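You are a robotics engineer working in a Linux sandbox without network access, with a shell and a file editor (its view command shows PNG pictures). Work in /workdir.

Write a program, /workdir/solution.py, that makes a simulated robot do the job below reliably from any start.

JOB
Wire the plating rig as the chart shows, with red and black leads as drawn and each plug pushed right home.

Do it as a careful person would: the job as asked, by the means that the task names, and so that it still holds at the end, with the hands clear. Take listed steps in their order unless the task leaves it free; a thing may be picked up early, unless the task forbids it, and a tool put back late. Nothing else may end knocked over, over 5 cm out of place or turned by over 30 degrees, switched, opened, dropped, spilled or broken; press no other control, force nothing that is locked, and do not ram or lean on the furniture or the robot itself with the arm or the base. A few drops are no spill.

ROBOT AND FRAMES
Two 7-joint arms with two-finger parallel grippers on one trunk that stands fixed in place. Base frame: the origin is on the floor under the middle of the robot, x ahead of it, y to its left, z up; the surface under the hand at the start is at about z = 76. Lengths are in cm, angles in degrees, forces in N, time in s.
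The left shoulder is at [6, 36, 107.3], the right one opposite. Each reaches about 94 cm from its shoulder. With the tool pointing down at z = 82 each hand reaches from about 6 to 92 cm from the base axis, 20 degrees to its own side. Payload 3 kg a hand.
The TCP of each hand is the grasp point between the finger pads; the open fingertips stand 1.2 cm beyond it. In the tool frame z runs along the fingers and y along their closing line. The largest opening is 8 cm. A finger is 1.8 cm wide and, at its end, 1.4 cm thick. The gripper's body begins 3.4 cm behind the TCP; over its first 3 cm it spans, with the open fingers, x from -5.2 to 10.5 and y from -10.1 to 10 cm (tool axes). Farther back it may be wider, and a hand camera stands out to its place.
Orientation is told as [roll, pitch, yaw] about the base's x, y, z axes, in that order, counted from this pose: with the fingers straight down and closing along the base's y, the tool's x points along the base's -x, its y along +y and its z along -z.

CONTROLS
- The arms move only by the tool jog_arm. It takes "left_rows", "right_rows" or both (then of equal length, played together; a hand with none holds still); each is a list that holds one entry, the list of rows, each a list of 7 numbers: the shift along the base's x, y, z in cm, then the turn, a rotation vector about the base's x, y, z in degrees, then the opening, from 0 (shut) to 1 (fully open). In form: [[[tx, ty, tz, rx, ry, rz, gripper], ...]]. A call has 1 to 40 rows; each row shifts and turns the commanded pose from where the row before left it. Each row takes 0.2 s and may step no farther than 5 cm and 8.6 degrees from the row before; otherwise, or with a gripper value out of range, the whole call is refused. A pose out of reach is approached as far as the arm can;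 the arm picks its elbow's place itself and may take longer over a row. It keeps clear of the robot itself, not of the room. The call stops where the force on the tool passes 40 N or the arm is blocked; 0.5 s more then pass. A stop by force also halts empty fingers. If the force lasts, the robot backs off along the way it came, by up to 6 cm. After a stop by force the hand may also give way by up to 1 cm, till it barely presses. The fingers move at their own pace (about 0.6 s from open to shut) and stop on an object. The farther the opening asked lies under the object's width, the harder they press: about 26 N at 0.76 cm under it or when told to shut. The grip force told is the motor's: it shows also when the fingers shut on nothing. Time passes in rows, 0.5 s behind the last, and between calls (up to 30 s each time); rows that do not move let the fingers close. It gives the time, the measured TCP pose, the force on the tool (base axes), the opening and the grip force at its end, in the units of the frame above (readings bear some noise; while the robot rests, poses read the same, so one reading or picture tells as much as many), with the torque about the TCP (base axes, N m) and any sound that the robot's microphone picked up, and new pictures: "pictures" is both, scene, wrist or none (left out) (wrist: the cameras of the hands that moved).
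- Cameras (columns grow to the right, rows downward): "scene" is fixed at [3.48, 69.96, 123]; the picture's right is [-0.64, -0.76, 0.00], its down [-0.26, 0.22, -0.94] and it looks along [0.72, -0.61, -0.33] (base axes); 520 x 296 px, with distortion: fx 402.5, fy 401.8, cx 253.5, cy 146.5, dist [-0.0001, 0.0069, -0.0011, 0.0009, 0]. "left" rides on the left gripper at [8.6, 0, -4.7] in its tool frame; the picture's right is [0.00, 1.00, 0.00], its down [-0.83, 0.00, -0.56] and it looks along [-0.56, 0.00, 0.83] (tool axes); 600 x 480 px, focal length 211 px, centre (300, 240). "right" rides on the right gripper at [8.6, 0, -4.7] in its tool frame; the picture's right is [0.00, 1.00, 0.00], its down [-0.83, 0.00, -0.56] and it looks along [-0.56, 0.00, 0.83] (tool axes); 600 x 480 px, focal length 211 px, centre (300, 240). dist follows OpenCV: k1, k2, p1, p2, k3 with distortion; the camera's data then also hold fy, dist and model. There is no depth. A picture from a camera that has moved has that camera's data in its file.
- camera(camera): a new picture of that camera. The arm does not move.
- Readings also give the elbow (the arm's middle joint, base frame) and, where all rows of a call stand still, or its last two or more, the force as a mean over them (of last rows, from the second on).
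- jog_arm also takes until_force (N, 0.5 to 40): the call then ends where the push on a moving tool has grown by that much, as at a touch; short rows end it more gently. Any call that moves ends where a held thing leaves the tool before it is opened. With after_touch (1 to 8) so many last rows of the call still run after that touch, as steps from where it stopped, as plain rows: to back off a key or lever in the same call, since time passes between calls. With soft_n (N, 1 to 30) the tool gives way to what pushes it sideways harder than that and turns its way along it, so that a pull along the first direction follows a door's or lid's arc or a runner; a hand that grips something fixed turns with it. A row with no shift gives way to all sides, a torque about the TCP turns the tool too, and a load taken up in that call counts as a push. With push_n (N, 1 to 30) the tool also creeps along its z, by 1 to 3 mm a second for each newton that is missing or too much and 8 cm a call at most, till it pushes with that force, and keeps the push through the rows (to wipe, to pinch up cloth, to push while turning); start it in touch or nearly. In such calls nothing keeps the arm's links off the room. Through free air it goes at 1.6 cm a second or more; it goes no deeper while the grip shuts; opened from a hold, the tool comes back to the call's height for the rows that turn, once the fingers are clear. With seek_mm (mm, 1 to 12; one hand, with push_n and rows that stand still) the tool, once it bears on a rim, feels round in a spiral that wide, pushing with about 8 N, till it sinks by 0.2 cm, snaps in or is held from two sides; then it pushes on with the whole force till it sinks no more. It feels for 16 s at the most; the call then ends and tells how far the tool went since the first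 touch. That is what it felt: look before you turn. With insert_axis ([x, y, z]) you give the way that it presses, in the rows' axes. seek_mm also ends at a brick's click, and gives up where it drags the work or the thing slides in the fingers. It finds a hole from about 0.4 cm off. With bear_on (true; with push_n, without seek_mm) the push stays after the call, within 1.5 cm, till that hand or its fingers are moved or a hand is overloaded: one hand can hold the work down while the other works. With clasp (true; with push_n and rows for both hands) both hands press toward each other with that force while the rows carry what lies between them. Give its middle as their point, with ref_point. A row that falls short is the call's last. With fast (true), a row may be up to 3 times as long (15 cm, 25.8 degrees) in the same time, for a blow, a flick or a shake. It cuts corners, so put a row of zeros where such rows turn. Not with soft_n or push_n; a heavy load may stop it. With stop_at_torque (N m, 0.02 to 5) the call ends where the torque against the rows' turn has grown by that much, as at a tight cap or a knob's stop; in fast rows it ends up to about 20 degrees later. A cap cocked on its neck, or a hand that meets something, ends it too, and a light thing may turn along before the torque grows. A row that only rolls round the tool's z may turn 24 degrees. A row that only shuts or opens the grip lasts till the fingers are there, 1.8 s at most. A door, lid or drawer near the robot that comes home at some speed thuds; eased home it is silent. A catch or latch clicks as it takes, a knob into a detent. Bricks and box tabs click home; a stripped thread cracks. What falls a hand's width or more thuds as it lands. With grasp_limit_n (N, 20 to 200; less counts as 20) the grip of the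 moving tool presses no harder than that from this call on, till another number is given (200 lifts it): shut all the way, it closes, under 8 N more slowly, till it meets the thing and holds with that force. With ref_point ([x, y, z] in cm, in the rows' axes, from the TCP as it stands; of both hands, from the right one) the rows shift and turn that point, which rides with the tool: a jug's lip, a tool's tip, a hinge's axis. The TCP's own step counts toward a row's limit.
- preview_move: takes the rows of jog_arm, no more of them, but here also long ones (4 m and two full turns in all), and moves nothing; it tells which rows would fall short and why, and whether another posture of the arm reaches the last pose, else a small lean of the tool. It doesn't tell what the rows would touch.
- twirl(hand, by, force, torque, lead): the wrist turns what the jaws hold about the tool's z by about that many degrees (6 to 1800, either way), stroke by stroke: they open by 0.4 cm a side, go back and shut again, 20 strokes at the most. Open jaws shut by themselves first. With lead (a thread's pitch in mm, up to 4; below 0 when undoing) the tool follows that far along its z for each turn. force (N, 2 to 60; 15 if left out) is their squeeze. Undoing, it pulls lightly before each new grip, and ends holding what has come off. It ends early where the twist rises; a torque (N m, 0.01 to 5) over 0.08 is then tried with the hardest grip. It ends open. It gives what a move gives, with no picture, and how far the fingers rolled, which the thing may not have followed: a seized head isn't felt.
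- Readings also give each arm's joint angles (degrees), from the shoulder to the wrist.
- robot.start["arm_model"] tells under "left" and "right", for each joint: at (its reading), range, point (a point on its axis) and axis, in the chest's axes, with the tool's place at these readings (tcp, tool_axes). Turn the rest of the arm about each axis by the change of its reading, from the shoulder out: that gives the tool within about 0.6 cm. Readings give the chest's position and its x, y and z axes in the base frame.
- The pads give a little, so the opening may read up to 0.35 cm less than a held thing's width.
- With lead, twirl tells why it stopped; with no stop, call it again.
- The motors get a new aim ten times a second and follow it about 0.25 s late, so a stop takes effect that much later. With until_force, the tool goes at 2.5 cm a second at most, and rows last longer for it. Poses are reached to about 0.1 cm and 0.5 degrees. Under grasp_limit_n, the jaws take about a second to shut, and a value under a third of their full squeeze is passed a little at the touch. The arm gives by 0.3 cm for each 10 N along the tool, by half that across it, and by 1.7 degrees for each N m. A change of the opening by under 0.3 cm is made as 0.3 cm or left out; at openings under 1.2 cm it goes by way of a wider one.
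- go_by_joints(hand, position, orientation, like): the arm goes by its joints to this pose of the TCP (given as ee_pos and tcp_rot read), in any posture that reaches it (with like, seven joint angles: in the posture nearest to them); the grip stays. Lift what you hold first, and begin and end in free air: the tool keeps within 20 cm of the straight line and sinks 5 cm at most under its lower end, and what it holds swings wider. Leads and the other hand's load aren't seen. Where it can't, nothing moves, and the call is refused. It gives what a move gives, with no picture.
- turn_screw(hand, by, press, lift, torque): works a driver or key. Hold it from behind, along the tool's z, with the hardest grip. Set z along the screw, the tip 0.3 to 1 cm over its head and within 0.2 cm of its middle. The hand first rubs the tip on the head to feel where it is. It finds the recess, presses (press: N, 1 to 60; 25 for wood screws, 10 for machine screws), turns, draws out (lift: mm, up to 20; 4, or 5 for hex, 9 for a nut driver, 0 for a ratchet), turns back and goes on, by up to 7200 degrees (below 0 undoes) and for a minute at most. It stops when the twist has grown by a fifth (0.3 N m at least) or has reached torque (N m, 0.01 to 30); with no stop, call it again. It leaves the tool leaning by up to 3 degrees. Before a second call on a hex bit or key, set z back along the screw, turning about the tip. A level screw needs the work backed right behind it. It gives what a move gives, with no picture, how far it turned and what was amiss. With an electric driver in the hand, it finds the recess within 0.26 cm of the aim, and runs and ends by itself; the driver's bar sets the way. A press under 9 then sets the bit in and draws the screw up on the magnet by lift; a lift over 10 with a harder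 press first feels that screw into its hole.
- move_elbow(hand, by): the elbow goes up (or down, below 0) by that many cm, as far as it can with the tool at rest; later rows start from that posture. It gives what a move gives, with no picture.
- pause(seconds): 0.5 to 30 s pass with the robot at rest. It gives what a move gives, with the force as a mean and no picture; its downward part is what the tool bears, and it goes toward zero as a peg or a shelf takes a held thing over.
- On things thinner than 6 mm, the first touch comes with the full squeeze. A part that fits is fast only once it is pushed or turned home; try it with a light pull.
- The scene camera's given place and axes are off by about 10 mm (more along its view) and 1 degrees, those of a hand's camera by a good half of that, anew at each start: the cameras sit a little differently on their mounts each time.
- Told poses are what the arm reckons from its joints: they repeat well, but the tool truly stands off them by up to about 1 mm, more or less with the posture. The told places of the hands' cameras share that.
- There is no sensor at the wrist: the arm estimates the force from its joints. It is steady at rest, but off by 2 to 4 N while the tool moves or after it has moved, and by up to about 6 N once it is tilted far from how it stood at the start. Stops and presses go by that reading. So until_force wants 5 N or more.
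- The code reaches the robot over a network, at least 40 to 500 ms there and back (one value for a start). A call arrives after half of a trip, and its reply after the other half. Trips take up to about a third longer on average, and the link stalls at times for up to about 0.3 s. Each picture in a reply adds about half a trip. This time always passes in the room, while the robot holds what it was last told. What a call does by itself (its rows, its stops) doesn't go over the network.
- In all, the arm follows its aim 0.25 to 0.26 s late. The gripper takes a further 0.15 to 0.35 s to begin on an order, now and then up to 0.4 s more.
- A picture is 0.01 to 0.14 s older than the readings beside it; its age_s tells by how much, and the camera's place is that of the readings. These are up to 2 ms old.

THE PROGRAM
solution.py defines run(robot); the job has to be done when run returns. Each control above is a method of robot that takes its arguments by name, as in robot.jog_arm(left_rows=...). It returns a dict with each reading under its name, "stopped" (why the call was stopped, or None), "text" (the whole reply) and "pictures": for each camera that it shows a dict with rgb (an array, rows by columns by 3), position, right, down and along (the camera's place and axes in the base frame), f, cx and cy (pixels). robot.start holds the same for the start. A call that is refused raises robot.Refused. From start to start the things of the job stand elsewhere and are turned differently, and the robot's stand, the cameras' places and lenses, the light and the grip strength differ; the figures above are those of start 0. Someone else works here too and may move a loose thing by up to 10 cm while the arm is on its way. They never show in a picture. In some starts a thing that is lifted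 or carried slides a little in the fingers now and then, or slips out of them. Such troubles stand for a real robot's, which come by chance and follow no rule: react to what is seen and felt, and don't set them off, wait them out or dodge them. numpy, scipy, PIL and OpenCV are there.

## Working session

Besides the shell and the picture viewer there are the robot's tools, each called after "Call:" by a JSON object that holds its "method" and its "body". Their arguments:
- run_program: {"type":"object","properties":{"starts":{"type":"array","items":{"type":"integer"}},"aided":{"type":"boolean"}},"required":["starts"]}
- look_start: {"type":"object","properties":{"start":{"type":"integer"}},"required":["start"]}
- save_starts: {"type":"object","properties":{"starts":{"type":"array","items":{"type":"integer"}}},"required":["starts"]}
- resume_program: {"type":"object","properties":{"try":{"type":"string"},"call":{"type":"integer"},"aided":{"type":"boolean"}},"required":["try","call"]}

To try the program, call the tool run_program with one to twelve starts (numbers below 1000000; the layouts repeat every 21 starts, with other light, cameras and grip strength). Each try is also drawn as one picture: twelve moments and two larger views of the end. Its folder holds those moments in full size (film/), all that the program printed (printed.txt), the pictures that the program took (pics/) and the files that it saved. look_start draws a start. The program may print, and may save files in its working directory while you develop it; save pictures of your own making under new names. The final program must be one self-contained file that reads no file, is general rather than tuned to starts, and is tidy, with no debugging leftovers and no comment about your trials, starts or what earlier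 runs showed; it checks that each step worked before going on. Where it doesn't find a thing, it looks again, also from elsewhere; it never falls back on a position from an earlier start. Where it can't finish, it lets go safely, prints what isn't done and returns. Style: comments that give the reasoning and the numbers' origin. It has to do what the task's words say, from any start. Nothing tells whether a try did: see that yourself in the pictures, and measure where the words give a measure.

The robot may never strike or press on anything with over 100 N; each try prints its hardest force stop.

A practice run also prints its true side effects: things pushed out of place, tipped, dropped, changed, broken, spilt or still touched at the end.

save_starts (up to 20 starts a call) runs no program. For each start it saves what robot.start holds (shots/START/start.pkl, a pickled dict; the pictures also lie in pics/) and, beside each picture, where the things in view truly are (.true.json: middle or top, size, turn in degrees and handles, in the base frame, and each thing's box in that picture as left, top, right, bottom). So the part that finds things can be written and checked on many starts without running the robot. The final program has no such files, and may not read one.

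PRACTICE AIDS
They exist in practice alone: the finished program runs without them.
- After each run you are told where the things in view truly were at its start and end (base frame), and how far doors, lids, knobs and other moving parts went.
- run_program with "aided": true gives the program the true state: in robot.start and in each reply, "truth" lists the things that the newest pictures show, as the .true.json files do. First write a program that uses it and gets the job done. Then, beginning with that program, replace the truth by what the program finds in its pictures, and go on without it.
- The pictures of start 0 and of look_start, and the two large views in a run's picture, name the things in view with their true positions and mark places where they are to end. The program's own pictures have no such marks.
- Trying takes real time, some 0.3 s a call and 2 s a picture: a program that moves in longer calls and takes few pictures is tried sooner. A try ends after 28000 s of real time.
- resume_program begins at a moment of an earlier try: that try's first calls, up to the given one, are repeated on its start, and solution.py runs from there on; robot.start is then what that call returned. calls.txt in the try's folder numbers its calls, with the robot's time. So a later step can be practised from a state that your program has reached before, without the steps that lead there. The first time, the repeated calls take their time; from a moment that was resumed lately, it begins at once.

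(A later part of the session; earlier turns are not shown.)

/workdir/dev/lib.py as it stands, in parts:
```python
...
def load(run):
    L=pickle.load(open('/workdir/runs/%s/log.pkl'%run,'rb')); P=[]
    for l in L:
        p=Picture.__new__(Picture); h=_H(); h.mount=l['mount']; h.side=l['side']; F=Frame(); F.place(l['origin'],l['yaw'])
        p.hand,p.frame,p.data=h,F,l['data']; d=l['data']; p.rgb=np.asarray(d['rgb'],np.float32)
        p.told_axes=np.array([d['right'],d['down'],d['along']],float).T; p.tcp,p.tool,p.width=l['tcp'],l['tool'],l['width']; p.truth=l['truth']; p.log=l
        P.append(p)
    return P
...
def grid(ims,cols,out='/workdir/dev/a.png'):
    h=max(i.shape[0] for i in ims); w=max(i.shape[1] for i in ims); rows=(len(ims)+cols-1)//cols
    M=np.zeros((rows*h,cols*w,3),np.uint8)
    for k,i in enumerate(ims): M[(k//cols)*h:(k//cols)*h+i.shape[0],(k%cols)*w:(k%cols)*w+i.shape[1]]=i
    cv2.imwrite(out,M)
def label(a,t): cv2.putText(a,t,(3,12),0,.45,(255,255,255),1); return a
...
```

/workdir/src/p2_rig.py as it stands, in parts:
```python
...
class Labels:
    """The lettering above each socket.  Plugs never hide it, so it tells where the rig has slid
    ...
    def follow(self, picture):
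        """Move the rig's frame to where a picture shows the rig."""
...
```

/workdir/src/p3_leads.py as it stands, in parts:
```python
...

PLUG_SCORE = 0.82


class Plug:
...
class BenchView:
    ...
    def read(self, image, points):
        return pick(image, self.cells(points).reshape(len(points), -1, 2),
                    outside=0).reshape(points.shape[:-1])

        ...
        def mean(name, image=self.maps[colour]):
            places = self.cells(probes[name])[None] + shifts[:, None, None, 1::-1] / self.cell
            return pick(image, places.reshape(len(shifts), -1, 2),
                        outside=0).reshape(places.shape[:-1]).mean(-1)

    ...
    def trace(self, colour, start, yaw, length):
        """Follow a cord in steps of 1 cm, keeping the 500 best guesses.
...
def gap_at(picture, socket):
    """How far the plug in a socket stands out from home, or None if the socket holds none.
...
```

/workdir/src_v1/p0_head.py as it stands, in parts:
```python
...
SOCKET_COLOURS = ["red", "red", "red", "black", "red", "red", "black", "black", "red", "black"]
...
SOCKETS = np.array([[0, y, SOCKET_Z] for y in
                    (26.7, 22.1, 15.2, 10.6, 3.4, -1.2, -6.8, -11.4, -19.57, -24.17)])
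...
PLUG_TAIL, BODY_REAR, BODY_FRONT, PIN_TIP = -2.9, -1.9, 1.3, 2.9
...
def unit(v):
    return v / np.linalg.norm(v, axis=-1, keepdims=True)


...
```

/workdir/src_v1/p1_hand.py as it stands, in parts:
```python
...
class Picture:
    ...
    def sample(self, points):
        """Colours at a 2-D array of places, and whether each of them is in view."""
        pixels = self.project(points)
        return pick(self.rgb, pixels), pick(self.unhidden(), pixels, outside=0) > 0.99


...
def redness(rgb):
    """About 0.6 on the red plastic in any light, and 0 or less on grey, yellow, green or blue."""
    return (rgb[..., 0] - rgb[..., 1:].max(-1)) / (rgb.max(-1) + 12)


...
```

```bash
cd /workdir; cat src/p5_job.py
```

```text
# --------------------------------------------------------------------------------------------
# The job

# The chart's five leads, as the sockets that they join; the right-hand one is plugged first.
CHART = [(9, 7), (8, 5), (6, 3), (4, 0), (2, 1)]
# The lanes, as where a lead's left plug is laid.  3.5 cm leave room for a finger between them.
LANES = [(-16.5, 84.0), (-13.0, 81.0), (-9.5, 78.0), (-6.0, 75.0)]
WORK_X = -11.2          # the nearest to the rig that the hand fits at any yaw, with 6 mm to spare
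BENCH_HEIGHT = 76.0     # as told; only where the search begins


class Job:
    def __init__(self, robot):
        self.robot, self.frame = robot, Frame()
        self.left, self.right = self.hands = [Hand(robot, side, self.frame)
                                              for side in ("left", "right")]
        self.filled = set()     # sockets that were seen to hold a plug
        self.misses = []        # places where a try at a plug has failed
        self.laid = None        # where the plug in work was just laid down

    # ---- Getting about and looking

    def park(self, hand):
        """Lift a hand and take it out to its own side, away from the bench."""
        rest = np.array([*self.frame.from_base(np.array([48.0, 52.0 * hand.sign, 108.0])), 0, 0])
        if np.linalg.norm(hand.pose[:3] - rest[:3]) > 3:
            hand.move(at_height(hand.pose, max(hand.pose[2], FLY_Z + 3)), rest)

    def fly(self, hand, pose, opening=PICK_OPENING):
        """Take an empty hand to a pose by a way above the rig, with the other one parked."""
        self.park(self.right if hand is self.left else self.left)
        way = [at_height(p, FLY_Z) for p in (hand.pose, pose) if p[2] < FLY_Z - 0.5]
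        hand.move(*way, pose, opening=opening)

    def look_from(self, y, *stances):
        """A picture from the first stance near y that the nearer hand, or else the other, reaches.

        A stance is a left hand's pose with its y counted from there; the right hand mirrors it.
        """
        for hand in sorted(self.hands, key=lambda hand: abs(hand.pose[1] - y) + hand.pose[2]):
            for stance in stances:
                pose = np.array(stance) * [1, hand.sign, 1, hand.sign, 1] + [0, y, 0, 0, 0]
                if hand.reach_margin(pose) > 1.0:
                    self.fly(hand, pose)
                    return hand.look()
        raise Trouble("no hand reaches the place to look from")

    def survey(self, y, attempt=0):
        """The bench for 30 cm on both sides of y; later attempts look from elsewhere."""
        y += (0, 7, -7)[attempt % 3]
        z = (22.0, 27.0)[attempt // 3 % 2]
        picture = self.look_from(y, (-7, 0, z, 0, 0), (-10, 0, z, 0, 0), (-13, 0, z, 0, 5))
        return BenchView(picture, ((BENCH_EDGE - 1, 9), (y - 40, y + 40)), 0.125)

    def loose_plugs(self, ys, attempt):
        """The plugs seen from above these places, each from the picture that shows it best."""
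        plugs = [plug for y in ys for plug in self.survey(y, attempt).plugs(self.filled)]
        plugs.sort(key=lambda plug: abs(plug.middle[1] - plug.view.eye[1]) / 50 - plug.score)
        return [plug for i, plug in enumerate(plugs) if not any(
            other.view is not plug.view and other.colour == plug.colour
            and np.linalg.norm(other.middle - plug.middle) < 1.5 for other in plugs[:i])]

    def trouble_with(self, plug):
        """A rating of how hard a plug will be to take, in cm of detour that it is worth."""
        return (2 * crowding(plug) + 6 * min(plug.view.covered(plug), 1.0) + 30 * max(1.05 - plug.score, 0)
                + sum(5 for place in self.misses if np.linalg.norm(place - plug.middle) < 2.5))

    # ---- Setting up

    def locate_rig(self):
        """Find the rig in the first pictures, or else from other places; returns the pictures."""
        pictures = [Picture(hand, self.robot.start["pictures"][hand.side]) for hand in self.hands]
        for x, y, z, lean in [(58, 18, 104, 0), (52, 30, 112, 10), (60, 26, 100, 5), (0, 0, 0, 0)]:
            found = find_rig(pictures, BENCH_HEIGHT)
            if found:
                self.frame.place(*found)
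                for search in (4.0, 2.0, 1.0):
                    sightings = [(picture, find_sockets(picture, search)) for picture in pictures]
                    if sum(len(sockets) for _, sockets in sightings) < 4:
                        break
                    adjust(self.frame, self.hands, sightings)
                else:
                    return pictures
            if z:
                self.frame.place(np.zeros(3), 0.0)
                for hand in self.hands:
                    hand.mount = np.zeros(7)
                    hand.move([x, y * hand.sign, z, 0, lean])
                pictures = [hand.look() for hand in self.hands]
        raise Trouble("the rig is not to be seen")

    def calibrate(self):
        """Fix the rig and the cameras' seats from views at different heights, yaws and leans."""
        pictures = self.locate_rig()
        sightings = [(picture, find_sockets(picture, 1.0)) for picture in pictures]
        for hand in (self.right, self.left):
            for x, y, z, yaw, lean in [(-10, 18, 22, 0, -10), (-11, 10, 14, 40, 0),
                                       (-9, 14, 9, 0, 20), (-10, 18, 15, -40, 0)]:
                self.fly(hand, np.array([x, y * hand.sign, z, yaw * hand.sign, lean]))
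                pictures.append(hand.look())
                sightings.append((pictures[-1], find_sockets(pictures[-1], 2.0)))
                adjust(self.frame, self.hands, sightings)
        sightings = [(picture, find_sockets(picture, 0.6)) for picture in pictures]
        miss = adjust(self.frame, self.hands, sightings)
        count = sum(len(sockets) for _, sockets in sightings)
        if count < 20 or miss > 1.0:
            raise Trouble("the cameras do not agree on where the sockets are")
        for hand in (self.right, self.left):
            self.feel_bench(hand)
        print(f"rig at {np.round(self.frame.origin, 2)}, yaw {self.frame.yaw:.2f}; "
              f"{count} sightings, {miss:.2f} px", [round(h.height_error, 2) for h in self.hands])

    def feel_bench(self, hand):
        """The cameras give the bench's height to 2 mm; a grasp needs it to 1 mm."""
        for x, y in ((-12, 44), (-6, 48), (-16, 50)):
            pose = np.array([x, y * hand.sign, fingertip_drop(PLUG_LEAN), 0, PLUG_LEAN])
            self.fly(hand, pose + [0, 0, 1.8, 0, 0])
            touched = hand.move(pose - [0, 0, 0.7, 0, 0], step=0.15, touch=6)
            error = hand.pose[2] - pose[2]
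            hand.move(at_height(pose, FLY_Z))
            if touched and abs(error) < 0.33:
                hand.height_error = error
                return

    # ---- Handling one plug

    def grips(self, middle, yaw):
        """The grips by which a plug lying there can be taken, the best for plugging in first."""
        found = []
        for lean, backwards in ((PLUG_LEAN, False), (0.0, False), (0.0, True)):
            for skew in (0.0, -15.0, 15.0):
                grips = [Grip(hand, lean, backwards, skew) for hand in self.hands]
                pose = grips[0].taking_pose(middle, yaw)
                grips = [grip for grip in grips if grip.reaches(pose)]
                if grips and fits(pose, self.filled):
                    found += sorted(grips, key=lambda grip: -grip.hand.reach_margin(pose))
        return found

    def lower(self, hand, pose):
        """Go gently down to a pose on the bench; returns how far above it something is in the way."""
        hand.move(pose + [0, 0, 1.6, 0, 0], step=2.5)
        hand.move(pose, step=0.25, touch=6)
        return hand.pose[2] - pose[2]

    def look_closer(self, grip, plug):
        """The hand's pose for a grip, from a new picture taken right above it."""
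        self.fly(grip.hand, at_height(grip.taking_pose(plug.middle, plug.yaw), FLY_Z))
        view = BenchView(grip.hand.look(), [(c - 8, c + 8) for c in plug.middle[:2]], 0.08)
        for seen in view.plugs(self.filled):
            apart = seen.middle - plug.middle
            if (seen.colour == plug.colour and abs(wrap(seen.yaw - plug.yaw)) < 25
                    and np.linalg.norm(apart) < 1.5 and abs(apart @ heading(plug.yaw + 90)) < 0.9):
                pose = grip.taking_pose(seen.middle, seen.yaw)
                if not fits(pose, self.filled, margin=0.2):
                    raise Trouble(f"the {plug} lies too near the rig")
                return seen, pose
        raise Trouble(f"the {plug} is no longer there")

    def take(self, grip, plug):
        """Grasp a plug and lift it."""
        hand = grip.hand
        self.misses.append(plug.middle)
        for _ in range(3):
            plug, pose = self.look_closer(grip, plug)
            hand.move(at_height(pose, CARRY_Z))
            if self.lower(hand, pose) < 0.2:
                break
            # A finger stands on a neighbouring lead.  Opening under light pressure rolls it aside.
            hand.shift(z=-0.12)
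            hand.grip(PICK_OPENING + 3.0)
            hand.shift(z=2.0)
        else:
            raise Trouble(f"there is no room for the fingers beside the {plug}")
        width = hand.grip(0.0)
        # The pads give by about 1 mm.
        if abs(width - (2 * PLUG_RADIUS - 0.1)) > 0.22:
            hand.grip(PICK_OPENING)
            raise Trouble(f"the fingers shut to {width} cm on the {plug}")
        self.misses.pop()
        grip.rise = hand.pose[2] - PLUG_RADIUS
        self.carry(hand, at_height(hand.pose, CARRY_Z), step=2.0)

    def carry(self, hand, *poses, step=3.0):
        hand.move(*poses, step=step, turn=6.0)
        if hand.width < 0.8:
            raise Trouble("the plug slipped out of the fingers")

    def draw_to(self, grip, goal):
        """Carry a plug to above a pose.

        A lead that is pulled to the right comes out along its own line, so that it brushes no
        neighbour.  Its plug is turned only at the very end: the stiff cord bows out behind a
        turned plug, and would push the free end off the bench if that went on along the way.
        """
        hand, goal = grip.hand, at_height(goal, CARRY_Z)
        x, y, _, yaw, lean = hand.pose
        way = []
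        if y > goal[1] + 4 and wrap(yaw + 180 * grip.backwards) < 0:
            if y > goal[1] + 24:
                way.append([x, goal[1] + 22, CARRY_Z, yaw, lean])
            way.append([goal[0], goal[1] + 2, CARRY_Z, yaw, lean])
        self.carry(hand, *[pose for pose in way if hand.reach_margin(pose) > 0.5], goal)

    def put_down(self, hand, pose):
        self.carry(hand, pose + [0, 0, 1.5, 0, 0], step=2.5)
        hand.move(pose + [0, 0, 0.15, 0, 0], step=0.3, touch=6)
        hand.grip(PICK_OPENING)
        hand.move(at_height(hand.pose, FLY_Z))

    def rake(self, plug):
        """Draw a plug away from the rig by its cord, with the shut fingertips as a hook."""
        best = None
        for back, point in enumerate(plug.view.cord(plug, 12)):
            for behind in (2.0, 1.6, 1.25):
                for lean in (10.0, 20.0, 28.0):
                    # The fingertips' middle lies 1.2 cm beyond the TCP.
                    tips = point + [behind, 0, 0]
                    pose = np.array([tips[0] - 1.2 * np.sin(np.radians(lean)), tips[1],
                                     fingertip_drop(lean) + 0.12, 0, lean])
                    hand = max(self.hands, key=lambda hand: hand.reach_margin(pose)
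                               - 0.5 * abs(hand.pose[1] - pose[1]))
                    if hand.reach_margin(pose) < 0.5:
                        hand = self.right if hand is self.left else self.left
                    if hand.reach_margin(pose) < 0.5 or not fits(pose, self.filled, SHUT_HAND, 0.25):
                        continue
                    cost = (10 * plug.view.clutter(tips, 90.0, np.linspace(-1.5, 1.5, 9),
                                                   np.linspace(-0.95, 0.95, 11))
                            + 0.4 * abs(back - 1) - behind + lean / 30)
                    if best is None or cost < best[0]:
                        # The cord is taken just clear of the rig, and 1.5 cm at least.
                        pull = max(point[0] - (WORK_X - 0.8), 1.5) + behind - 1.1
                        best = cost, hand, pose, pull
        self.misses.append(plug.middle)
        if best is None or plug.middle[0] < WORK_X - 2:
            raise Trouble(f"the hand does not get at the {plug}")
        _, hand, pose, pull = best
        self.fly(hand, at_height(pose, FLY_Z), opening=0.0)
        self.lower(hand, pose)
        hand.shift(x=-min(pull, pose[0] - WORK_X + 2.5), step=1.2)
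        hand.move(hand.pose + [0.5, 0, 1, 0, 0], at_height(hand.pose, FLY_Z))
        self.misses.pop()

    def recover(self, trouble):
        """Report a trouble, set down whatever is held, and lift both hands."""
        print("trouble:", trouble)
        self.laid = None
        for hand in self.hands:
            try:
                if hand.opening == 0 and hand.width > 0.8:
                    pose = hand.pose
                    pose[0], pose[2] = min(pose[0], WORK_X), fingertip_drop(pose[4]) + 0.3
                    self.carry(hand, at_height(pose, max(hand.pose[2], 3.0)), step=1.5)
                    self.put_down(hand, pose)
            except Trouble as further:
                print("trouble:", further)
            if hand.pose[2] < FLY_Z - 0.5:
                try:
                    hand.grip(max(hand.opening, PICK_OPENING if hand.width > 0.3 else 0.0))
                    hand.move(at_height(hand.pose, FLY_Z), step=2.0)
                except Trouble as further:
                    print("trouble:", further)

    # ---- Clearing the strip in front of the rig

    def ways_to_lane(self, plug, lane):
        """The (grip, end pose) pairs by which the left hand can lay a lead's left plug in a lane."""
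        ways = []
        for grip in self.grips(plug.middle, plug.yaw):
            if grip.hand is self.left and not grip.lean:
                ends = (grip.pose([lane[0], y, PLUG_RADIUS], yaw)
                        for y in np.arange(lane[1], 66.0, -2.0) for yaw in (90.0, 75.0, 105.0))
                end = next((end for end in ends if grip.reaches(end) and fits(end, ())), None)
                if end is not None:
                    ways.append((grip, end))
        return ways

    def clear_strip(self):
        """Pull all leads but one into the lanes, each by its left plug.

        The nearest goes first, which leaves room to rake the next.  But a lead that is pulled
        from under another takes that one along, so the upper one is preferred.
        """
        lanes, failures = list(LANES), 0
        for _ in range(20):
            try:
                heads = [plug for plug in self.loose_plugs([45, 14], failures)
                         if 0 < plug.yaw < 180 and plug.middle[1] < 60]
                print("heads:", ", ".join(f"{p.colour[0]}({p.middle[0]:.1f},{p.middle[1]:.1f}) {p.yaw:.0f} s{p.score:.2f} c{crowding(p):.2f} o{p.view.covered(p):.1f}" for p in heads))
                if len(heads) <= 1:
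                    return
                plug = min(heads, key=lambda plug: plug.middle[0] + self.trouble_with(plug)
                           + (0 if self.ways_to_lane(plug, lanes[0]) else 3))
                ways = self.ways_to_lane(plug, lanes[0])
                if not ways:
                    print("raking the", plug)
                    self.rake(plug)
                    continue
                grip, end = max(ways, key=lambda way: round(way[1][1] / 3))
                print("laying the", plug, "in the lane at", lanes[0], grip.backwards, grip.skew, np.round(end, 1))
                self.take(grip, plug)
                entry = grip.pose([lanes[0][0], max(plug.middle[1] + 8, 32), 0], 90.0)
                self.carry(self.left, at_height(entry, CARRY_Z), at_height(end, CARRY_Z))
                self.put_down(self.left, end)
                lanes.pop(0)
                if not lanes:
                    return
            except Trouble as trouble:
                failures += 1
                self.recover(trouble)

    # ---- Making the connections

    def free_end(self, colours, attempt):
        """The plug by which to fetch the next lead; `colours` are those wanted, the next first.

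        That is a right-hand plug, if may be of a lead that lies in the way in front of the rig.
        """
        places = [self.laid[1]] if self.laid is not None else [38.0, -8.0]
        plugs = [plug for plug in self.loose_plugs(places, attempt) if plug.colour in colours]
        print("ends:", ", ".join(f"{p.colour[0]}({p.middle[0]:.1f},{p.middle[1]:.1f}) {p.yaw:.0f} s{p.score:.2f} c{crowding(p):.2f} o{p.view.covered(p):.1f}" for p in plugs))
        plugs = [plug for plug in plugs if plug.yaw < 30 or attempt >= 6]
        if not plugs:
            raise Trouble(f"no loose {' or '.join(set(colours))} lead is to be seen")
        return min(plugs, key=lambda plug: self.trouble_with(plug) + 2 * crowding(plug)
                   + 0.6 * min(plug.middle[1], 28) - 0.1 * plug.middle[0]
                   + 4 * (plug.colour != colours[0]) + 20 * (plug.yaw >= 30))

    def far_end(self, socket, attempt):
        """The loose plug of the lead that is plugged into a socket."""
        for offset in (18.0, -12.0):
            view = self.survey(SOCKETS[socket, 1] + offset, attempt)
            plug = view.other_end(socket, view.plugs(self.filled))
            if plug:
                return plug
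        raise Trouble(f"the other end of the lead in {SOCKET_NAMES[socket]} is not to be seen")

    def resting_place(self, grip, socket, anchor):
        """Where to lay the held plug so that one of the hands can take it on to its socket.

        That is off the finished cords, and so that the lead lies nearly straight: a loose lead
        is pulled up to its socket, and one that hangs on an `anchor` socket away from that.
        """
        side, wanted = (-1, SOCKETS[socket, 1] + 6) if anchor is None else (1, SOCKETS[anchor, 1] + 30)
        ys = wanted + np.array([0, -2, 2, -4, -6, -8] if anchor is not None else range(0, 36, 2))
        for y in sorted(ys, key=lambda y: any(abs(y - SOCKETS[k, 1]) < 5 for k in self.filled)):
            for yaw in side * np.array([75.0, 60.0, 90.0]):
                middle = np.array([WORK_X, y, PLUG_RADIUS])
                pose = grip.pose(middle, yaw)
                # The cord's spring may turn the plug a little when it is let go.
                if grip.reaches(pose) and fits(pose, self.filled) and all(
                        any(other.serves(socket) for other in self.grips(middle, turned))
                        for turned in (yaw, side * min(abs(yaw) + 12, 95))):
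                    return pose
        return None

    def lay_down(self, grip, place):
        self.draw_to(grip, place)
        self.put_down(grip.hand, place)
        self.laid = place[:2]

    def push_home(self, grip, socket):
        """Push the held plug, whose pin is in the socket, until it bottoms, and let go."""
        hand, home = grip.hand, grip.socket_pose(socket, 0.0)
        # The socket's spring takes 12 to 20 N, 4 mm before the bottom.
        for force in (20, 30):
            hand.shift(x=home[0] + 1.1 - hand.pose[0], step=0.15, touch=force)
            print("pushed to", round(home[0] - hand.pose[0], 2))
            if home[0] - hand.pose[0] < 0.2:
                break
        hand.grip(PICK_OPENING)
        hand.move(hand.pose + [-1, 0, 3, 0, 0], at_height(hand.pose - [2, 0, 0, 0, 0], FLY_Z), step=2.0)

    def insert(self, grip, socket):
        """Bring the held plug's pin into a socket; returns whether it went in."""
        hand = grip.hand
        pin = PIN_TIP - BODY_FRONT
        before, home = grip.socket_pose(socket, pin + 0.8), grip.socket_pose(socket, 0.0)
        self.draw_to(grip, before - [0.5, 0, 0, 0, 0])
        self.carry(hand, before, step=1.5)
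        self.carry(hand, before)
        hand.move(home, step=0.25, touch=7)
        print("touch at", round(home[0] - hand.pose[0], 2))
        if home[0] - hand.pose[0] > pin - 0.6:
            hand.seek(5, 9)
            print("seek to", round(home[0] - hand.pose[0], 2))
        if home[0] - hand.pose[0] > pin - 0.6 or hand.width < 0.8:
            self.carry(hand, before - [0.5, 0, 0, 0, 0], step=1.0)
            return False
        self.push_home(grip, socket)
        return True

    def gap(self, socket):
        """Look down on a socket: how far its plug stands out from home, or None for no plug."""
        picture = self.look_from(SOCKETS[socket, 1], (-2, 7.4, 13, 60, 0), (-4.5, 7.4, 13, 60, 0),
                                 (-6, 7.4, 13, 60, 5))
        return gap_at(picture, socket)

    def check(self, socket):
        """Whether a socket holds a plug right home; one that stands out is pushed once more."""
        for _ in range(3):
            gap = self.gap(socket)
            print("gap", socket, gap and round(gap, 2))
            if gap is None:
                self.filled.discard(socket)
                return False
            self.filled.add(socket)
            if gap < 0.22:
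                return True
            grip = max((Grip(hand) for hand in self.hands),
                       key=lambda grip: grip.hand.reach_margin(grip.socket_pose(socket, 0)))
            pose = grip.socket_pose(socket, gap)
            self.fly(grip.hand, at_height(pose, FLY_Z))
            if self.lower(grip.hand, pose) > 0.3 or grip.hand.grip(0.0) < 0.8:
                grip.hand.grip(PICK_OPENING)
                raise Trouble(f"the plug in {SOCKET_NAMES[socket]} could not be taken again")
            self.push_home(grip, socket)
        return False

    def bring(self, plug, socket, anchor):
        """Take a plug one step toward its socket: rake it, lay it in a better place, or plug it in."""
        grips = self.grips(plug.middle, plug.yaw)
        fresh = self.laid is not None and np.linalg.norm(self.laid - plug.middle[:2]) < 4
        self.laid = None
        if crowding(plug) > 0.6 and not fresh:
            grips.sort(key=lambda grip: grip.lean)
        else:
            grips.sort(key=lambda grip: not grip.serves(socket))
        for grip in grips:
            place = self.resting_place(grip, socket, anchor)
            if grip.serves(socket):
                print("taking the", plug, round(plug.yaw), grip.hand.side, grip.skew, "to", socket)
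                self.take(grip, plug)
                if self.insert(grip, socket):
                    self.check(socket)
                    return
                print("trouble: the pin did not find", SOCKET_NAMES[socket])
                if place is None:
                    raise Trouble("there is no good place to lay the plug down")
                self.carry(grip.hand, at_height(grip.hand.pose, CARRY_Z))
            elif place is None:
                continue
            else:
                print("handing over the", plug, round(plug.yaw), grip.hand.side, grip.skew, np.round(place, 1))
                self.take(grip, plug)
            self.lay_down(grip, place)
            return
        if grips:
            self.misses.append(plug.middle)
            raise Trouble(f"no hand can take the {plug} to {SOCKET_NAMES[socket]}")
        print("raking the", plug)
        self.rake(plug)

    def wire(self):
        """Make the connections that are missing, one step after each look at the bench."""
        failures, steps = 0, 0
        while len(self.filled) < len(SOCKETS) and steps < 16:
            before = len(self.filled)
            begun = [pair for pair in CHART if len(self.filled & set(pair)) == 1]
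            try:
                if begun:
                    anchor, socket = sorted(begun[0], key=lambda socket: socket not in self.filled)
                    self.bring(self.far_end(anchor, failures), socket, anchor)
                else:
                    sockets = [right for right, _ in CHART if right not in self.filled]
                    colours = [SOCKET_COLOURS[socket] for socket in sockets]
                    plug = self.free_end(colours, failures)
                    self.bring(plug, sockets[colours.index(plug.colour)], None)
            except Trouble as trouble:
                failures += 1
                self.recover(trouble)
            steps += 1
            if len(self.filled) > before:
                failures, steps, self.misses = 0, 0, []


def run(robot):
    job = Job(robot)
    try:
        job.calibrate()
        job.clear_strip()
        job.wire()
        print("RESULT", "".join(str(int(job.check(k))) for k in range(10)))
    except Trouble as trouble:
        job.recover(trouble)
        print("not done", trouble)
    for hand in job.hands:
        job.park(hand)
```

```bash
cd /workdir; cat dev/dbg.py; echo ------; cat dev/trk.py; echo -----; cat dev/lib.py; echo ----; cat dev/res.py; ls dev runs; sed -n '/^def gap_at/,$p' src_v1/p3_leads.py
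```

```text
# ---- development wrapper
import pickle as _pk, time as _tm
_LOG=[]
_look0=Hand.look
def _look(self):
    r=self.robot.camera(camera=self.side)
    p=Picture(self, r["pictures"][self.side])
    _LOG.append(dict(side=self.side,data=dict(p.data),tcp=p.tcp,tool=p.tool,width=p.width,mount=self.mount.copy(),origin=self.frame.origin.copy(),yaw=self.frame.yaw,truth=r.get('truth'),clock=r.get('clock'),call=len(_CALLS),rgb=p.data['rgb'],tag=str(len(_CALLS))))
    _CALLS.append('look %s #%d'%(self.side,len(_LOG)-1))
    return p
Hand.look=_look
_CALLS=[]
_jog0=Hand._jog
def _jog(self,rows,**o):
    o0=dict(o)
    s=_jog0(self,rows,**o); r=self.reading
    snd=[l for l in r['text'].split('\n') if 'sound' in l.lower() or 'seek' in l.lower()]
    if r.get('truth') and self.opening==0 and self.width>.8:
        T=[self.frame.from_base(np.array(t['centre'])) for t in r['truth'] if t['name'].endswith('plug')]
        if T:
            c=min(T,key=lambda c:np.linalg.norm(c-self.pose[:3])); d=c-self.pose[:3]; y=self.pose[3]
            if np.linalg.norm(d)<5: snd.append('inhand %.2f %.2f %.2f'%(d@heading(y),d@heading(y+90),d[2]))
    s0=s and s.replace('the force on the tool','F')[:75]
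    _CALLS.append('%s n%d %s -> %s w%.2f F%s t%.1f %s %s'%(self.side,len(rows),o0,np.round(self.pose,2).tolist(),self.width,r[self.side+'_force'],r['clock'],s0 or '',snd or ''))
    return s
Hand._jog=_jog
_print=print
def print(*a):
    _CALLS.append('## '+' '.join(map(str,a))); 
    if str(a[0]).startswith(('RESULT','not done','done')): _print(*a)
_run0=run
def run(robot):
    try: _run0(robot)
    finally:
        for l in _LOG: l.pop('rgb')
        _print('troubles',sum('## trouble' in c for c in _CALLS),'rakes',sum('## raking' in c for c in _CALLS),'relays',sum('## handing' in c for c in _CALLS),'seeks',sum('## seek' in c for c in _CALLS))
        _pk.dump(_LOG,open('log.pkl','wb')); open('trace.txt','w').write('\n'.join(_CALLS)+'\n')
------
exec(open('/workdir/dev/lib.py').read())
for run in sys.argv[1].split(','):
    P=load(run); F=P[9].frame; o0,y0=F.origin.copy(),F.yaw
    for p in P:
        p.frame=F; p.hand.mount=[q for q in P if q.hand.side==p.hand.side][-1].log['mount']
    L=Labels(P[:8]); tr=open('/workdir/runs/%s/trace.txt'%run).read().split('\n'); out=[]
    for k,p in enumerate(P[8:],8):
        nxt=tr[p.log['call']+1]
        if p.tcp[2]>95 or nxt.startswith('## gap'):
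            n=L.follow(p)
            if nxt.startswith('## gap'):
                s=int(nxt.split()[2]); T=[F.from_base(np.array(t['centre'])) for t in p.truth if t['name'].endswith('plug')]
                c=min(T,key=lambda c:np.linalg.norm(c-SOCKETS[s])); g=gap_at(p,s)
                out.append('[s%d n%s gap %s true %.2f %.2f]'%(s,n,g and round(g,2),-1.3-c[0],c[1]-SOCKETS[s,1]))
            elif len(sys.argv)>2: out.append('n%s %.2f %.2f %.2f'%(n,*(F.origin-o0)[:2],F.yaw-y0))
    print(run,' | '.join(out),'\n',F.origin-o0,F.yaw-y0)
-----
import pickle,time,json,sys,glob
exec(''.join(open(f).read() for f in sorted(glob.glob('/workdir/src/p*.py'))))
class _H: pass
def load(run):
    L=pickle.load(open('/workdir/runs/%s/log.pkl'%run,'rb')); P=[]
    for l in L:
        p=Picture.__new__(Picture); h=_H(); h.mount=l['mount']; h.side=l['side']; F=Frame(); F.place(l['origin'],l['yaw'])
        p.hand,p.frame,p.data=h,F,l['data']; d=l['data']; p.rgb=np.asarray(d['rgb'],np.float32)
        p.told_axes=np.array([d['right'],d['down'],d['along']],float).T; p.tcp,p.tool,p.width=l['tcp'],l['tool'],l['width']; p.truth=l['truth']; p.log=l
        P.append(p)
    return P
def flat(p,bounds=None,cell=.125,det=True,filled=()):
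    e=p.eye
    if bounds is None: bounds=((-22,4),(e[1]-40,e[1]+40))
    v=BenchView(p,bounds,cell); a=np.clip(v.rgb*140/np.median(v.rgb[v.visible>0]),0,255).astype(np.uint8)[::-1,::-1,::-1].copy()
    H,W=a.shape[:2]
    def px(q): c=v.cells(np.array(q,float)); return (int(W-1-c[0]),int(H-1-c[1]))
    if det:
        for q in v.plugs(filled):
            cv2.line(a,px(q.at(3.2)),px(q.at(5)),(0,255,0),1); cv2.putText(a,'%.2f'%q.score,tuple(np.array(px(q.middle))+[-12,-7]),0,.35,(0,255,255),1)
    for y in range(-40,100,10):
        c=px([bounds[0][0]+.3,y,.4]); cv2.putText(a,str(y),(c[0]-6,c[1]),0,.35,(255,255,0),1)
    return a,v
def grid(ims,cols,out='/workdir/dev/a.png'):
    h=max(i.shape[0] for i in ims); w=max(i.shape[1] for i in ims); rows=(len(ims)+cols-1)//cols
    M=np.zeros((rows*h,cols*w,3),np.uint8)
    for k,i in enumerate(ims): M[(k//cols)*h:(k//cols)*h+i.shape[0],(k%cols)*w:(k%cols)*w+i.shape[1]]=i
    cv2.imwrite(out,M)
def label(a,t): cv2.putText(a,t,(3,12),0,.45,(255,255,255),1); return a
def true_plugs(p):
    out=[]; T=p.truth or []
    for t in T:
        if t['name'].endswith('plug'):
            c=np.array(t['centre']); yaw=None
            ends={tuple(e) for u in T if u['name']==t['name'].split()[0]+' lead' for e in u['corners'] if abs(np.linalg.norm(np.array(e)-c)-2.7)<.2}
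            if len(ends)==1: d=c-np.array(list(ends)[0]); yaw=np.degrees(np.arctan2(d[1],d[0]))-p.frame.yaw
            out.append((t['name'].split()[0],p.frame.from_base(c),yaw))
    return out
def start_pics(i):
    class R: pass
    r=R(); r.start=pickle.load(open('/workdir/shots/%d/start.pkl'%i,'rb'))
    F=Frame(); H=[Hand(r,s,F) for s in('left','right')]
    P=[Picture(h,r.start['pictures'][h.side]) for h in H]
    F.place(*find_rig(P,76))
    for s in (4,2,1): adjust(F,H,[(p,find_sockets(p,s)) for p in P])
    T=[t for c in ['scene','left','right'] for t in json.load(open('/workdir/shots/%d/pics/000_%s.true.json'%(i,c)))['things']]
    for p in P: p.truth=list({tuple(t['centre']):t for t in T}.values())
    return P
----


def resumed(robot, run, start):
    import pickle
    st=pickle.load(open('/workdir/shots/%d/start.pkl'%(start%21),'rb'))
    for k in st: robot.start.setdefault(k,st[k])
    r=robot.pause(seconds=.5); robot.start.update({k:v for k,v in r.items() if k!='pictures'})
    job=Job(robot); L=pickle.load(open('/workdir/runs/%s/log.pkl'%run,'rb'))
    job.frame.place(L[-1]['origin'],L[-1]['yaw'])
    for h in job.hands: h.mount=[l for l in L if l['side']==h.side][-1]['mount']
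    return job
dev:
a.png
all.py
b.png
ba0.py
base.py
c.png
callno.py
cu.py
dbg.py
e1.py
e2.py
e3.py
e4.py
e5.py
e6.py
e7.py
face.py
fc.py
feat.pkl
feat.py
feat2.py
gp.py
ins.py
lay.py
lib.py
map0.py
mk.sh
mont.py
plugtest0.py
reach.py
res.py
rigtest.py
sv.py
sv2.py
sv3.py
sv4.py
top.py
trk.py
trk2.py
x0.pkl

runs:
002_start1
004_start0
005_start0
006_start0
007_start0
007_start10
007_start2
007_start20
008_start0
009_start0
009_start2
009_start20
010_start0
010_start10
011_start0
011_start10
011_start11
011_start14
012_start0
012_start2
012_start20
012_start3
013_start20
014_start2
015_start2
def gap_at(picture, socket):
    """How far the plug in a socket stands out from home, or None if the socket holds none.

    The measure is the rear edge of the plug's body, seen from above against the bench.
    """
    cell = 0.04
    along = np.arange(-6.0, -1.2, cell)
    view = unit(SOCKETS[socket] + [-3.2, 0, 0] - picture.eye)
    side = unit(np.cross([1.0, 0, 0], view))
    # At a slant the outline ends at the far rim of the body's end face.
    depth = 0.45 * np.sign(view[0]) * unit(view * [0, 1, 1])
    asides = np.array([-1.15, -0.45, 0.0, 0.45, 1.15])[:, None, None]
    points = SOCKETS[socket] + depth + along[:, None] * [1, 0, 0] + asides * side
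    rgb, _ = picture.sample(points)
    shade = 2 * redness(rgb) if SOCKET_COLOURS[socket] == "red" else -np.log(rgb.mean(-1) + 8)
    body = cv2.GaussianBlur(shade[[1, 3]].mean(0)[None], (0, 0), 0.08 / cell)[0]
    near, far = round(0.2 / cell), round(0.8 / cell)
    steps = body[2 * near:] - body[:-2 * near]
    edge = near + steps[:-far].argmax()
    inside = shade[:, edge + near:edge + near + far].mean(1)
    if inside[1:4].mean() - inside[[0, 4]].mean() < 0.3:
        return None
    return BODY_REAR - BODY_FRONT - along[edge]
```

```bash
cd /workdir; time python3 dev/trk.py 012_start20,012_start2,012_start3,012_start0 2>&1 | tail -120
```

```text
012_start20 [s8 n2 gap -0.12 true -0.16 0.15] | [s5 n2 gap -0.12 true -0.12 0.18] | [s9 n1 gap -0.16 true -0.11 0.23] | [s7 n3 gap -0.04 true -0.12 0.17] | [s6 n2 gap -0.04 true -0.15 0.14] | [s3 n2 gap -0.16 true -0.16 0.09] | [s4 n3 gap -0.12 true -0.12 0.17] | [s0 n2 gap -0.12 true -0.14 0.15] | [s2 n3 gap -0.08 true -0.15 0.16] | [s1 n2 gap -0.08 true -0.11 0.18] | [s0 n2 gap -0.12 true -0.03 0.19] | [s1 n2 gap -0.08 true -0.10 0.18] | [s2 n3 gap -0.08 true -0.09 0.16] | [s3 n2 gap -0.12 true -0.16 0.17] | [s3 n2 gap -0.12 true -0.15 0.16] | [s3 n2 gap -0.08 true -0.15 0.17] | [s4 n3 gap -0.08 true -0.11 0.13] | [s5 n3 gap -0.12 true -0.07 0.12] | [s6 n3 gap -0.16 true -0.18 0.11] | [s7 n3 gap -0.04 true -0.15 0.21] | [s8 n2 gap -0.12 true -0.10 0.10] | [s9 n1 gap -0.12 true -0.15 0.12] | [s9 n1 gap -0.16 true -0.15 0.44] 
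 [ 1.13570624 -0.43445764  0.        ] 0.6544496019322558
012_start2 [s8 n2 gap -0.16 true 0.01 -0.02] | [s5 n3 gap -0.08 true 0.00 0.03] | [s9 n1 gap -0.12 true 0.00 0.06] | [s7 n3 gap -0.08 true 0.09 -0.02] | [s6 n4 gap 1.0 true 0.18 -0.06] | [s3 n2 gap 1.08 true 0.33 -0.14] | [s4 n3 gap -0.08 true 0.07 -0.08] | [s0 n2 gap -0.12 true 0.09 -0.03] | [s2 n3 gap -0.04 true 0.11 -0.22] | [s1 n2 gap -0.08 true -0.00 -0.01] | [s0 n2 gap -0.12 true -0.02 -0.07] | [s1 n2 gap -0.08 true 0.02 0.05] | [s2 n3 gap 0.04 true 0.15 -0.12] | [s3 n2 gap 0.16 true 0.29 -0.00] | [s4 n3 gap -0.08 true 0.04 0.05] | [s5 n2 gap -0.04 true 0.08 0.03] | [s6 n4 gap -0.04 true 0.10 -0.00] | [s7 n2 gap -0.08 true 0.09 -0.07] | [s8 n2 gap -0.12 true 0.03 -0.02] | [s9 n1 gap -0.12 true 0.05 -0.01] 
 [ 0.43880778 -0.02772711  0.        ] 0.09609822292281758
012_start3 [s8 n2 gap -0.12 true 0.02 0.04] | [s5 n2 gap -0.04 true 0.08 -0.04] | [s9 n1 gap -0.12 true 0.03 0.09] | [s7 n3 gap -0.08 true 0.03 0.10] | [s6 n3 gap -0.08 true 0.10 0.01] | [s3 n2 gap 0.52 true 0.08 0.04] | [s4 n3 gap -0.08 true 0.10 0.01] | [s0 n2 gap -0.08 true 0.04 0.05] | [s2 n2 gap -0.08 true 0.04 0.06] | [s1 n2 gap -0.12 true 0.06 0.04] | [s0 n2 gap -0.08 true 0.07 0.03] | [s1 n2 gap -0.08 true 0.08 0.09] | [s2 n2 gap -0.12 true 0.05 0.09] | [s3 n2 gap 0.12 true 0.04 0.05] | [s4 n3 gap -0.08 true 0.08 -0.00] | [s5 n2 gap -0.08 true 0.08 0.01] | [s6 n3 gap -0.04 true 0.10 0.01] | [s7 n2 gap -0.04 true 0.09 -0.01] | [s8 n1 gap -0.08 true 0.08 -0.07] | [s9 n2 gap -0.08 true 0.01 0.07] 
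 [ 0.12918623 -0.09211778  0.        ] -0.1607012491397684
012_start0 [s9 n1 gap -0.12 true -0.04 0.10] | [s7 n2 gap -0.08 true -0.05 0.06] | [s8 n1 gap -0.12 true -0.04 0.08] | [s5 n3 gap -0.12 true -0.08 0.11] | [s6 n4 gap -0.04 true 0.01 0.12] | [s3 n2 gap 0.16 true 0.01 0.25] | [s4 n3 gap -0.08 true -0.01 0.12] | [s0 n2 gap 0.44 true 0.47 0.19] | [s0 n2 gap -0.12 true -0.08 0.14] | [s2 n4 gap -0.08 true -0.06 0.27] | [s0 n2 gap -0.12 true -0.05 0.17] | [s1 n2 gap None true -0.07 4.79] 
 [ 0.13505924 -0.12565303  0.        ] -0.08097606509105301
real	0m5.426s
user	0m3.951s
sys	0m1.284s
```

```bash
cd /workdir; cat > dev/gp2.py <<'E'
exec(open('/workdir/dev/lib.py').read())
ims=[]
for run in sys.argv[1].split(','):
    P=load(run); F=P[9].frame
    for p in P:
        p.frame=F; p.hand.mount=[q for q in P if q.hand.side==p.hand.side][-1].log['mount']
    L=Labels(P[:8]); tr=open('/workdir/runs/%s/trace.txt'%run).read().split('\n')
    for k,p in enumerate(P[8:],8):
        nxt=tr[p.log['call']+1]
        if p.tcp[2]>95 or nxt.startswith('## gap'):
            L.follow(p)
            if nxt.startswith('## gap'):
                s=int(nxt.split()[2])
                if s not in (3,6): continue
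                view = unit(SOCKETS[s] + [-3.2, 0, 0] - p.eye); side = unit(np.cross([1.0, 0, 0], view))
                depth = 0.45 * np.sign(view[0]) * unit(view * [0, 1, 1])
                al=np.arange(1,-7,-.04); asd=np.arange(-2.4,2.4,.04)[None,:,None]
                rgb,_=p.sample(SOCKETS[s]+depth+al[:,None,None]*[1,0,0]+asd*side)
                a=np.clip(rgb*1.5,0,255).astype(np.uint8)[:,:,::-1].copy()
                r=int((1+3.2)/.04); a[r,:12]=(0,255,0); a[r,-12:]=(0,255,0)
                g=gap_at(p,s); ims.append(label(a,'%d %s'%(s,g and round(g,2))))
grid(ims,9)
E
python3 dev/gp2.py 012_start2,012_start3,012_start0,012_start20
```

```text
(no output)
```

View /workdir/dev/a.png

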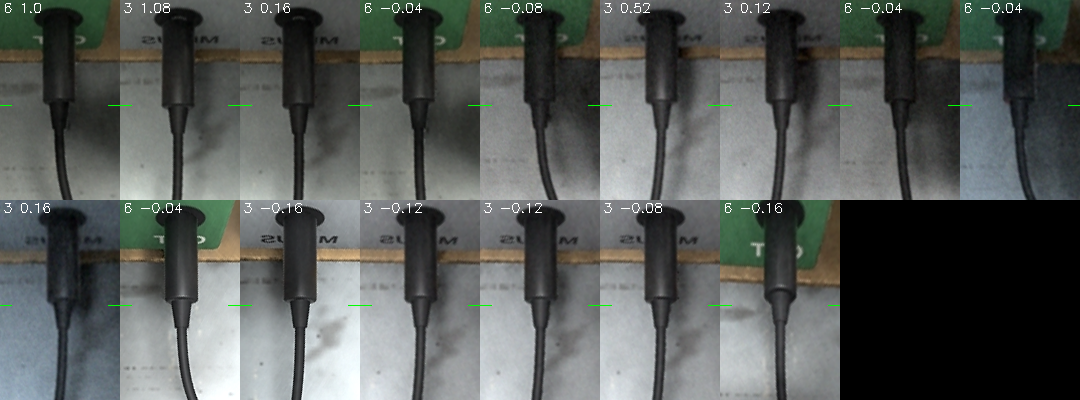

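```bash
cd /workdir; python3 - <<'E'
import re
s=open('src/p3_leads.py').read()
i=s.index('def gap_at')
s=s[:i]+'''def gap_at(picture, socket):
    """How far the plug in a socket stands out from home, or None if the socket holds none.

    The measure is the rear edge of the plug's body, seen from above against the bench.
    """
    cell = 0.04
    along, aside = np.arange(-6.0, -1.2, cell), np.arange(-40, 41)[:, None, None] * cell
    view = unit(SOCKETS[socket] + [-3.2, 0, 0] - picture.eye)
    side = unit(np.cross([1.0, 0, 0], view))
    # At a slant the outline ends at the far rim of the body's end face.
    depth = 0.6 * np.sign(view[0]) * unit(view * [0, 1, 1])
    rgb, _ = picture.sample(SOCKETS[socket] + depth + along[:, None] * [1, 0, 0] + aside * side)
    shade = 2 * redness(rgb) if SOCKET_COLOURS[socket] == "red" else -np.log(rgb.mean(-1) + 8)
    shade = cv2.GaussianBlur(shade, (0, 0), 0.05 / cell)
    # First the body's middle line, from a stretch that it covers however deep its pin is in.
    across = shade[:, (along > -2.9) & (along < -2.0)].mean(1)
    inner, outer, rows = round(0.5 / cell), round(0.85 / cell), np.arange(30, 51)
    contrasts = np.array([across[rows + k * inner] - across[rows + k * outer] for k in (-1, 1)])
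    best = contrasts.mean(0).argmax()
    if contrasts[:, best].mean() < 0.25 or contrasts[:, best].min() < 0.1:
        return None
    # Then the place where both of its flanks begin.
    flanks = shade[[rows[best] - inner, rows[best] + inner]].mean(0)
    near = round(0.2 / cell)
    steps = np.where(along[near:-near] < -2.6, flanks[2 * near:] - flanks[:-2 * near], 0)
    return BODY_REAR - BODY_FRONT - along[near + steps.argmax()] if steps.max() > 0.15 else None
'''
open('src/p3_leads.py','w').write(s)
E
python3 dev/trk.py 012_start20,012_start2,012_start3,012_start0 2>&1 | sed 's/\] | \[/|/g; s/ n[0-9] gap//g; s/true//g'
```

```text
012_start20 [s8 -0.12  -0.16 0.15|s5 -0.12  -0.12 0.18|s9 -0.16  -0.11 0.23|s7 -0.12  -0.12 0.17|s6 -0.12  -0.15 0.14|s3 -0.12  -0.16 0.09|s4 -0.12  -0.12 0.17|s0 -0.12  -0.14 0.15|s2 -0.12  -0.15 0.16|s1 -0.12  -0.11 0.18|s0 -0.12  -0.03 0.19|s1 -0.12  -0.10 0.18|s2 -0.12  -0.09 0.16|s3 -0.08  -0.16 0.17|s3 -0.12  -0.15 0.16|s3 -0.12  -0.15 0.17|s4 -0.12  -0.11 0.13|s5 -0.16  -0.07 0.12|s6 -0.2  -0.18 0.11|s7 -0.12  -0.15 0.21|s8 -0.16  -0.10 0.10|s9 -0.16  -0.15 0.12|s9 -0.16  -0.15 0.44] 
 [ 1.13570624 -0.43445764  0.        ] 0.6544496019322558
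012_start2 [s8 -0.16  0.01 -0.02|s5 -0.12  0.00 0.03|s9 -0.12  0.00 0.06|s7 -0.12  0.09 -0.02|s6 -0.08  0.18 -0.06|s3 0.12  0.33 -0.14|s4 -0.12  0.07 -0.08|s0 -0.12  0.09 -0.03|s2 -0.04  0.11 -0.22|s1 -0.12  -0.00 -0.01|s0 -0.12  -0.02 -0.07|s1 -0.08  0.02 0.05|s2 -0.0  0.15 -0.12|s3 0.16  0.29 -0.00|s4 -0.12  0.04 0.05|s5 -0.08  0.08 0.03|s6 -0.04  0.10 -0.00|s7 -0.12  0.09 -0.07|s8 -0.12  0.03 -0.02|s9 -0.12  0.05 -0.01] 
 [ 0.43880778 -0.02772711  0.        ] 0.09609822292281758
012_start3 [s8 -0.12  0.02 0.04|s5 -0.08  0.08 -0.04|s9 -0.12  0.03 0.09|s7 -0.12  0.03 0.10|s6 -0.08  0.10 0.01|s3 -0.08  0.08 0.04|s4 -0.08  0.10 0.01|s0 -0.12  0.04 0.05|s2 -0.12  0.04 0.06|s1 -0.12  0.06 0.04|s0 -0.12  0.07 0.03|s1 -0.12  0.08 0.09|s2 -0.12  0.05 0.09|s3 -0.04  0.04 0.05|s4 -0.08  0.08 -0.00|s5 -0.08  0.08 0.01|s6 -0.04  0.10 0.01|s7 -0.12  0.09 -0.01|s8 -0.12  0.08 -0.07|s9 -0.12  0.01 0.07] 
 [ 0.12918623 -0.09211778  0.        ] -0.1607012491397684
012_start0 [s9 -0.12  -0.04 0.10|s7 -0.12  -0.05 0.06|s8 -0.12  -0.04 0.08|s5 -0.12  -0.08 0.11|s6 -0.12  0.01 0.12|s3 None  0.01 0.25|s4 -0.12  -0.01 0.12|s0 0.4  0.47 0.19|s0 -0.16  -0.08 0.14|s2 -0.12  -0.06 0.27|s0 -0.16  -0.05 0.17|s1 None  -0.07 4.79] 
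 [ 0.13505924 -0.12565303  0.        ] -0.08097606509105301
```

```bash
cd /workdir; sed 's/    best = contrasts.mean(0).argmax()/    best = contrasts.mean(0).argmax(); print(socket,np.round(contrasts[:,best],2),end=" ")/; s/^    return BODY_REAR - BODY_FRONT - along\[near/    print(round(float(steps.max()),2),end="; ")\n&/' src/p3_leads.py > /tmp/p3.py; sed "s#^for run in#exec(open('/tmp/p3.py').read())\nfor run in#; s/^    print(run.*/    print()/" dev/trk.py > /tmp/trk.py; python3 /tmp/trk.py 012_start20,012_start2,012_start3,012_start0
```

```text
8 [1.43 1.44] 1.29; 5 [1.38 1.38] 1.18; 9 [0.83 1.07] 1.07; 7 [0.66 0.96] 1.0; 6 [0.52 1.01] 0.96; 3 [0.53 1.04] 0.86; 4 [1.36 1.3 ] 1.1; 0 [1.33 1.3 ] 1.13; 2 [1.35 1.25] 1.11; 1 [1.34 1.2 ] 1.1; 0 [1.34 1.25] 1.14; 1 [1.33 1.2 ] 1.11; 2 [1.37 1.33] 1.13; 3 [1.03 0.55] 0.79; 3 [0.96 0.51] 0.74; 3 [0.93 0.57] 0.81; 4 [1.37 1.26] 1.04; 5 [1.37 1.33] 1.16; 6 [0.74 0.81] 1.08; 7 [0.7  0.99] 1.05; 8 [1.44 1.43] 1.27; 9 [0.87 1.07] 1.06; 9 [0.76 1.04] 1.03; 
8 [1.38 1.37] 1.17; 5 [1.31 1.3 ] 1.09; 9 [0.94 0.93] 1.09; 7 [0.66 0.88] 1.05; 6 [0.87 0.52] 0.55; 3 [0.95 0.48] 0.8; 4 [1.3  1.22] 1.08; 0 [1.28 1.16] 1.07; 2 [1.28 1.13] 1.07; 1 [1.28 1.08] 1.06; 0 [1.33 1.03] 1.15; 1 [1.29 1.1 ] 1.1; 2 [1.3  1.16] 1.05; 3 [0.93 0.37] 0.7; 4 [1.29 1.15] 1.08; 5 [1.33 1.12] 0.94; 6 [0.94 0.57] 0.56; 7 [0.94 0.8 ] 1.02; 8 [1.37 1.36] 1.19; 9 [1.03 0.95] 1.1; 
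8 [1.38 1.38] 1.21; 5 [1.28 1.14] 0.95; 9 [0.8  1.03] 1.09; 7 [0.54 0.97] 1.1; 6 [1.21 0.29] 0.76; 3 [1.02 0.36] 1.02; 4 [1.31 1.22] 1.01; 0 [1.33 1.22] 1.12; 2 [1.3 1.1] 1.12; 1 [1.33 1.1 ] 1.1; 0 [1.39 1.17] 1.19; 1 [1.32 1.15] 1.14; 2 [1.28 1.19] 1.07; 3 [1.02 0.19] 0.98; 4 [1.33 1.18] 1.08; 5 [1.34 1.25] 0.99; 6 [1.14 0.29] 0.82; 7 [1.29 0.13] 0.65; 8 [1.4  1.38] 1.21; 9 [0.68 1.02] 1.06; 
9 [0.86 0.97] 1.06; 7 [0.56 0.91] 0.97; 8 [1.51 1.49] 1.3; 5 [1.3  1.44] 1.17; 6 [1.02 0.2 ] 0.6; 3 [ 0.93 -0.11] 4 [1.5  1.21] 1.18; 0 [1.29 1.17] 1.26; 0 [1.46 1.24] 1.26; 2 [1.51 1.28] 1.22; 0 [1.53 1.3 ] 1.23; 1 [0.01 1.15] 
```

```bash
cd /workdir; python3 - <<'E'
s=open('src/p3_leads.py').read()
i=s.index("    # First the body's middle line")
s=s[:i]+'''    # First the body's middle line, from a stretch that it covers however deep its pin is in.
    across = shade[:, (along > -2.9) & (along < -2.0)].mean(1)
    inner, outer, rows = round(0.5 / cell), round(0.85 / cell), np.arange(30, 51)
    contrast = sum(across[rows + k * inner] - across[rows + k * outer] for k in (-1, 1)) / 2
    middle = rows[contrast.argmax()]
    # Then the place where both of its flanks begin.  A plug gives 0.4 to 1.5 in both measures.
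    flanks, near = shade[[middle - inner, middle + inner]], round(0.2 / cell)
    steps = (flanks[:, 2 * near:] - flanks[:, :-2 * near]) * (along[near:-near] < -2.6)
    edge = steps.mean(0).argmax()
    if contrast.max() < 0.2 or steps[:, edge].min() < 0.1:
        return None
    return SEATED_EDGE - along[near + edge]
'''
s=s.replace("PLUG_SCORE = 0.82\n","PLUG_SCORE = 0.82\nSEATED_EDGE = -3.08     # where the rear edge of a plug's body is seen when it is right home\n")
open('src/p3_leads.py','w').write(s)
E
sed 's/^    if contrast.max() < 0.2/    print(socket,round(float(contrast.max()),2),np.round(steps[:,edge],2),round(SEATED_EDGE - along[near + edge],2),end="; ")\n&/' src/p3_leads.py > /tmp/p3.py;  python3 /tmp/trk.py 012_start20,012_start2,012_start3,012_start0 | tr ';' '\n' | grep -E '^ ?[13679] ' | tr '\n' ';'
```

```text
 9 0.95 [0.99 1.15] -0.04; 7 0.81 [1.07 0.93] -0.0; 6 0.77 [0.96 0.96] -0.0; 3 0.78 [0.89 0.83] -0.0; 1 1.27 [1.1 1.1] -0.0; 1 1.26 [1.1  1.11] -0.0; 3 0.79 [0.92 0.66] 0.04; 3 0.73 [0.86 0.62] -0.0; 3 0.75 [0.87 0.75] -0.0; 6 0.77 [0.95 1.22] -0.08; 7 0.84 [1.05 1.06] -0.0; 9 0.97 [0.99 1.12] -0.04; 9 0.9 [0.92 1.13] -0.04; 9 0.94 [1.18 1.01] -0.0; 7 0.77 [1.07 1.02] -0.0; 6 0.69 [0.73 0.36] 0.04; 3 0.71 [0.88 0.72] 0.24; 1 1.18 [1.05 1.08] -0.0; 1 1.19 [1.06 1.14] 0.04; 3 0.65 [0.77 0.63] 0.28; 6 0.76 [0.77 0.35] 0.08; 7 0.87 [1.15 0.89] -0.0; 9 0.99 [1.17 1.03] -0.0; 9 0.92 [1.04 1.14] -0.0; 7 0.75 [1.12 1.09] -0.0; 6 0.75 [1.04 0.48] 0.04; 3 0.69 [1.04 1.  ] 0.04; 1 1.21 [1.06 1.15] -0.0; 1 1.23 [1.12 1.16] -0.0; 3 0.6 [0.98 0.98] 0.08; 6 0.72 [1.04 0.59] 0.08; 7 0.71 [1.02 0.27] -0.0; 9 0.85 [1.07 1.06] -0.0;9 0.92 [1.14 0.98] -0.0; 7 0.74 [1.04 0.9 ] -0.0; 6 0.61 [0.71 0.5 ] -0.0; 3 0.41 [0.78 0.52] 0.12; 1 0.58 [1.   0.01] 2.28;
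```

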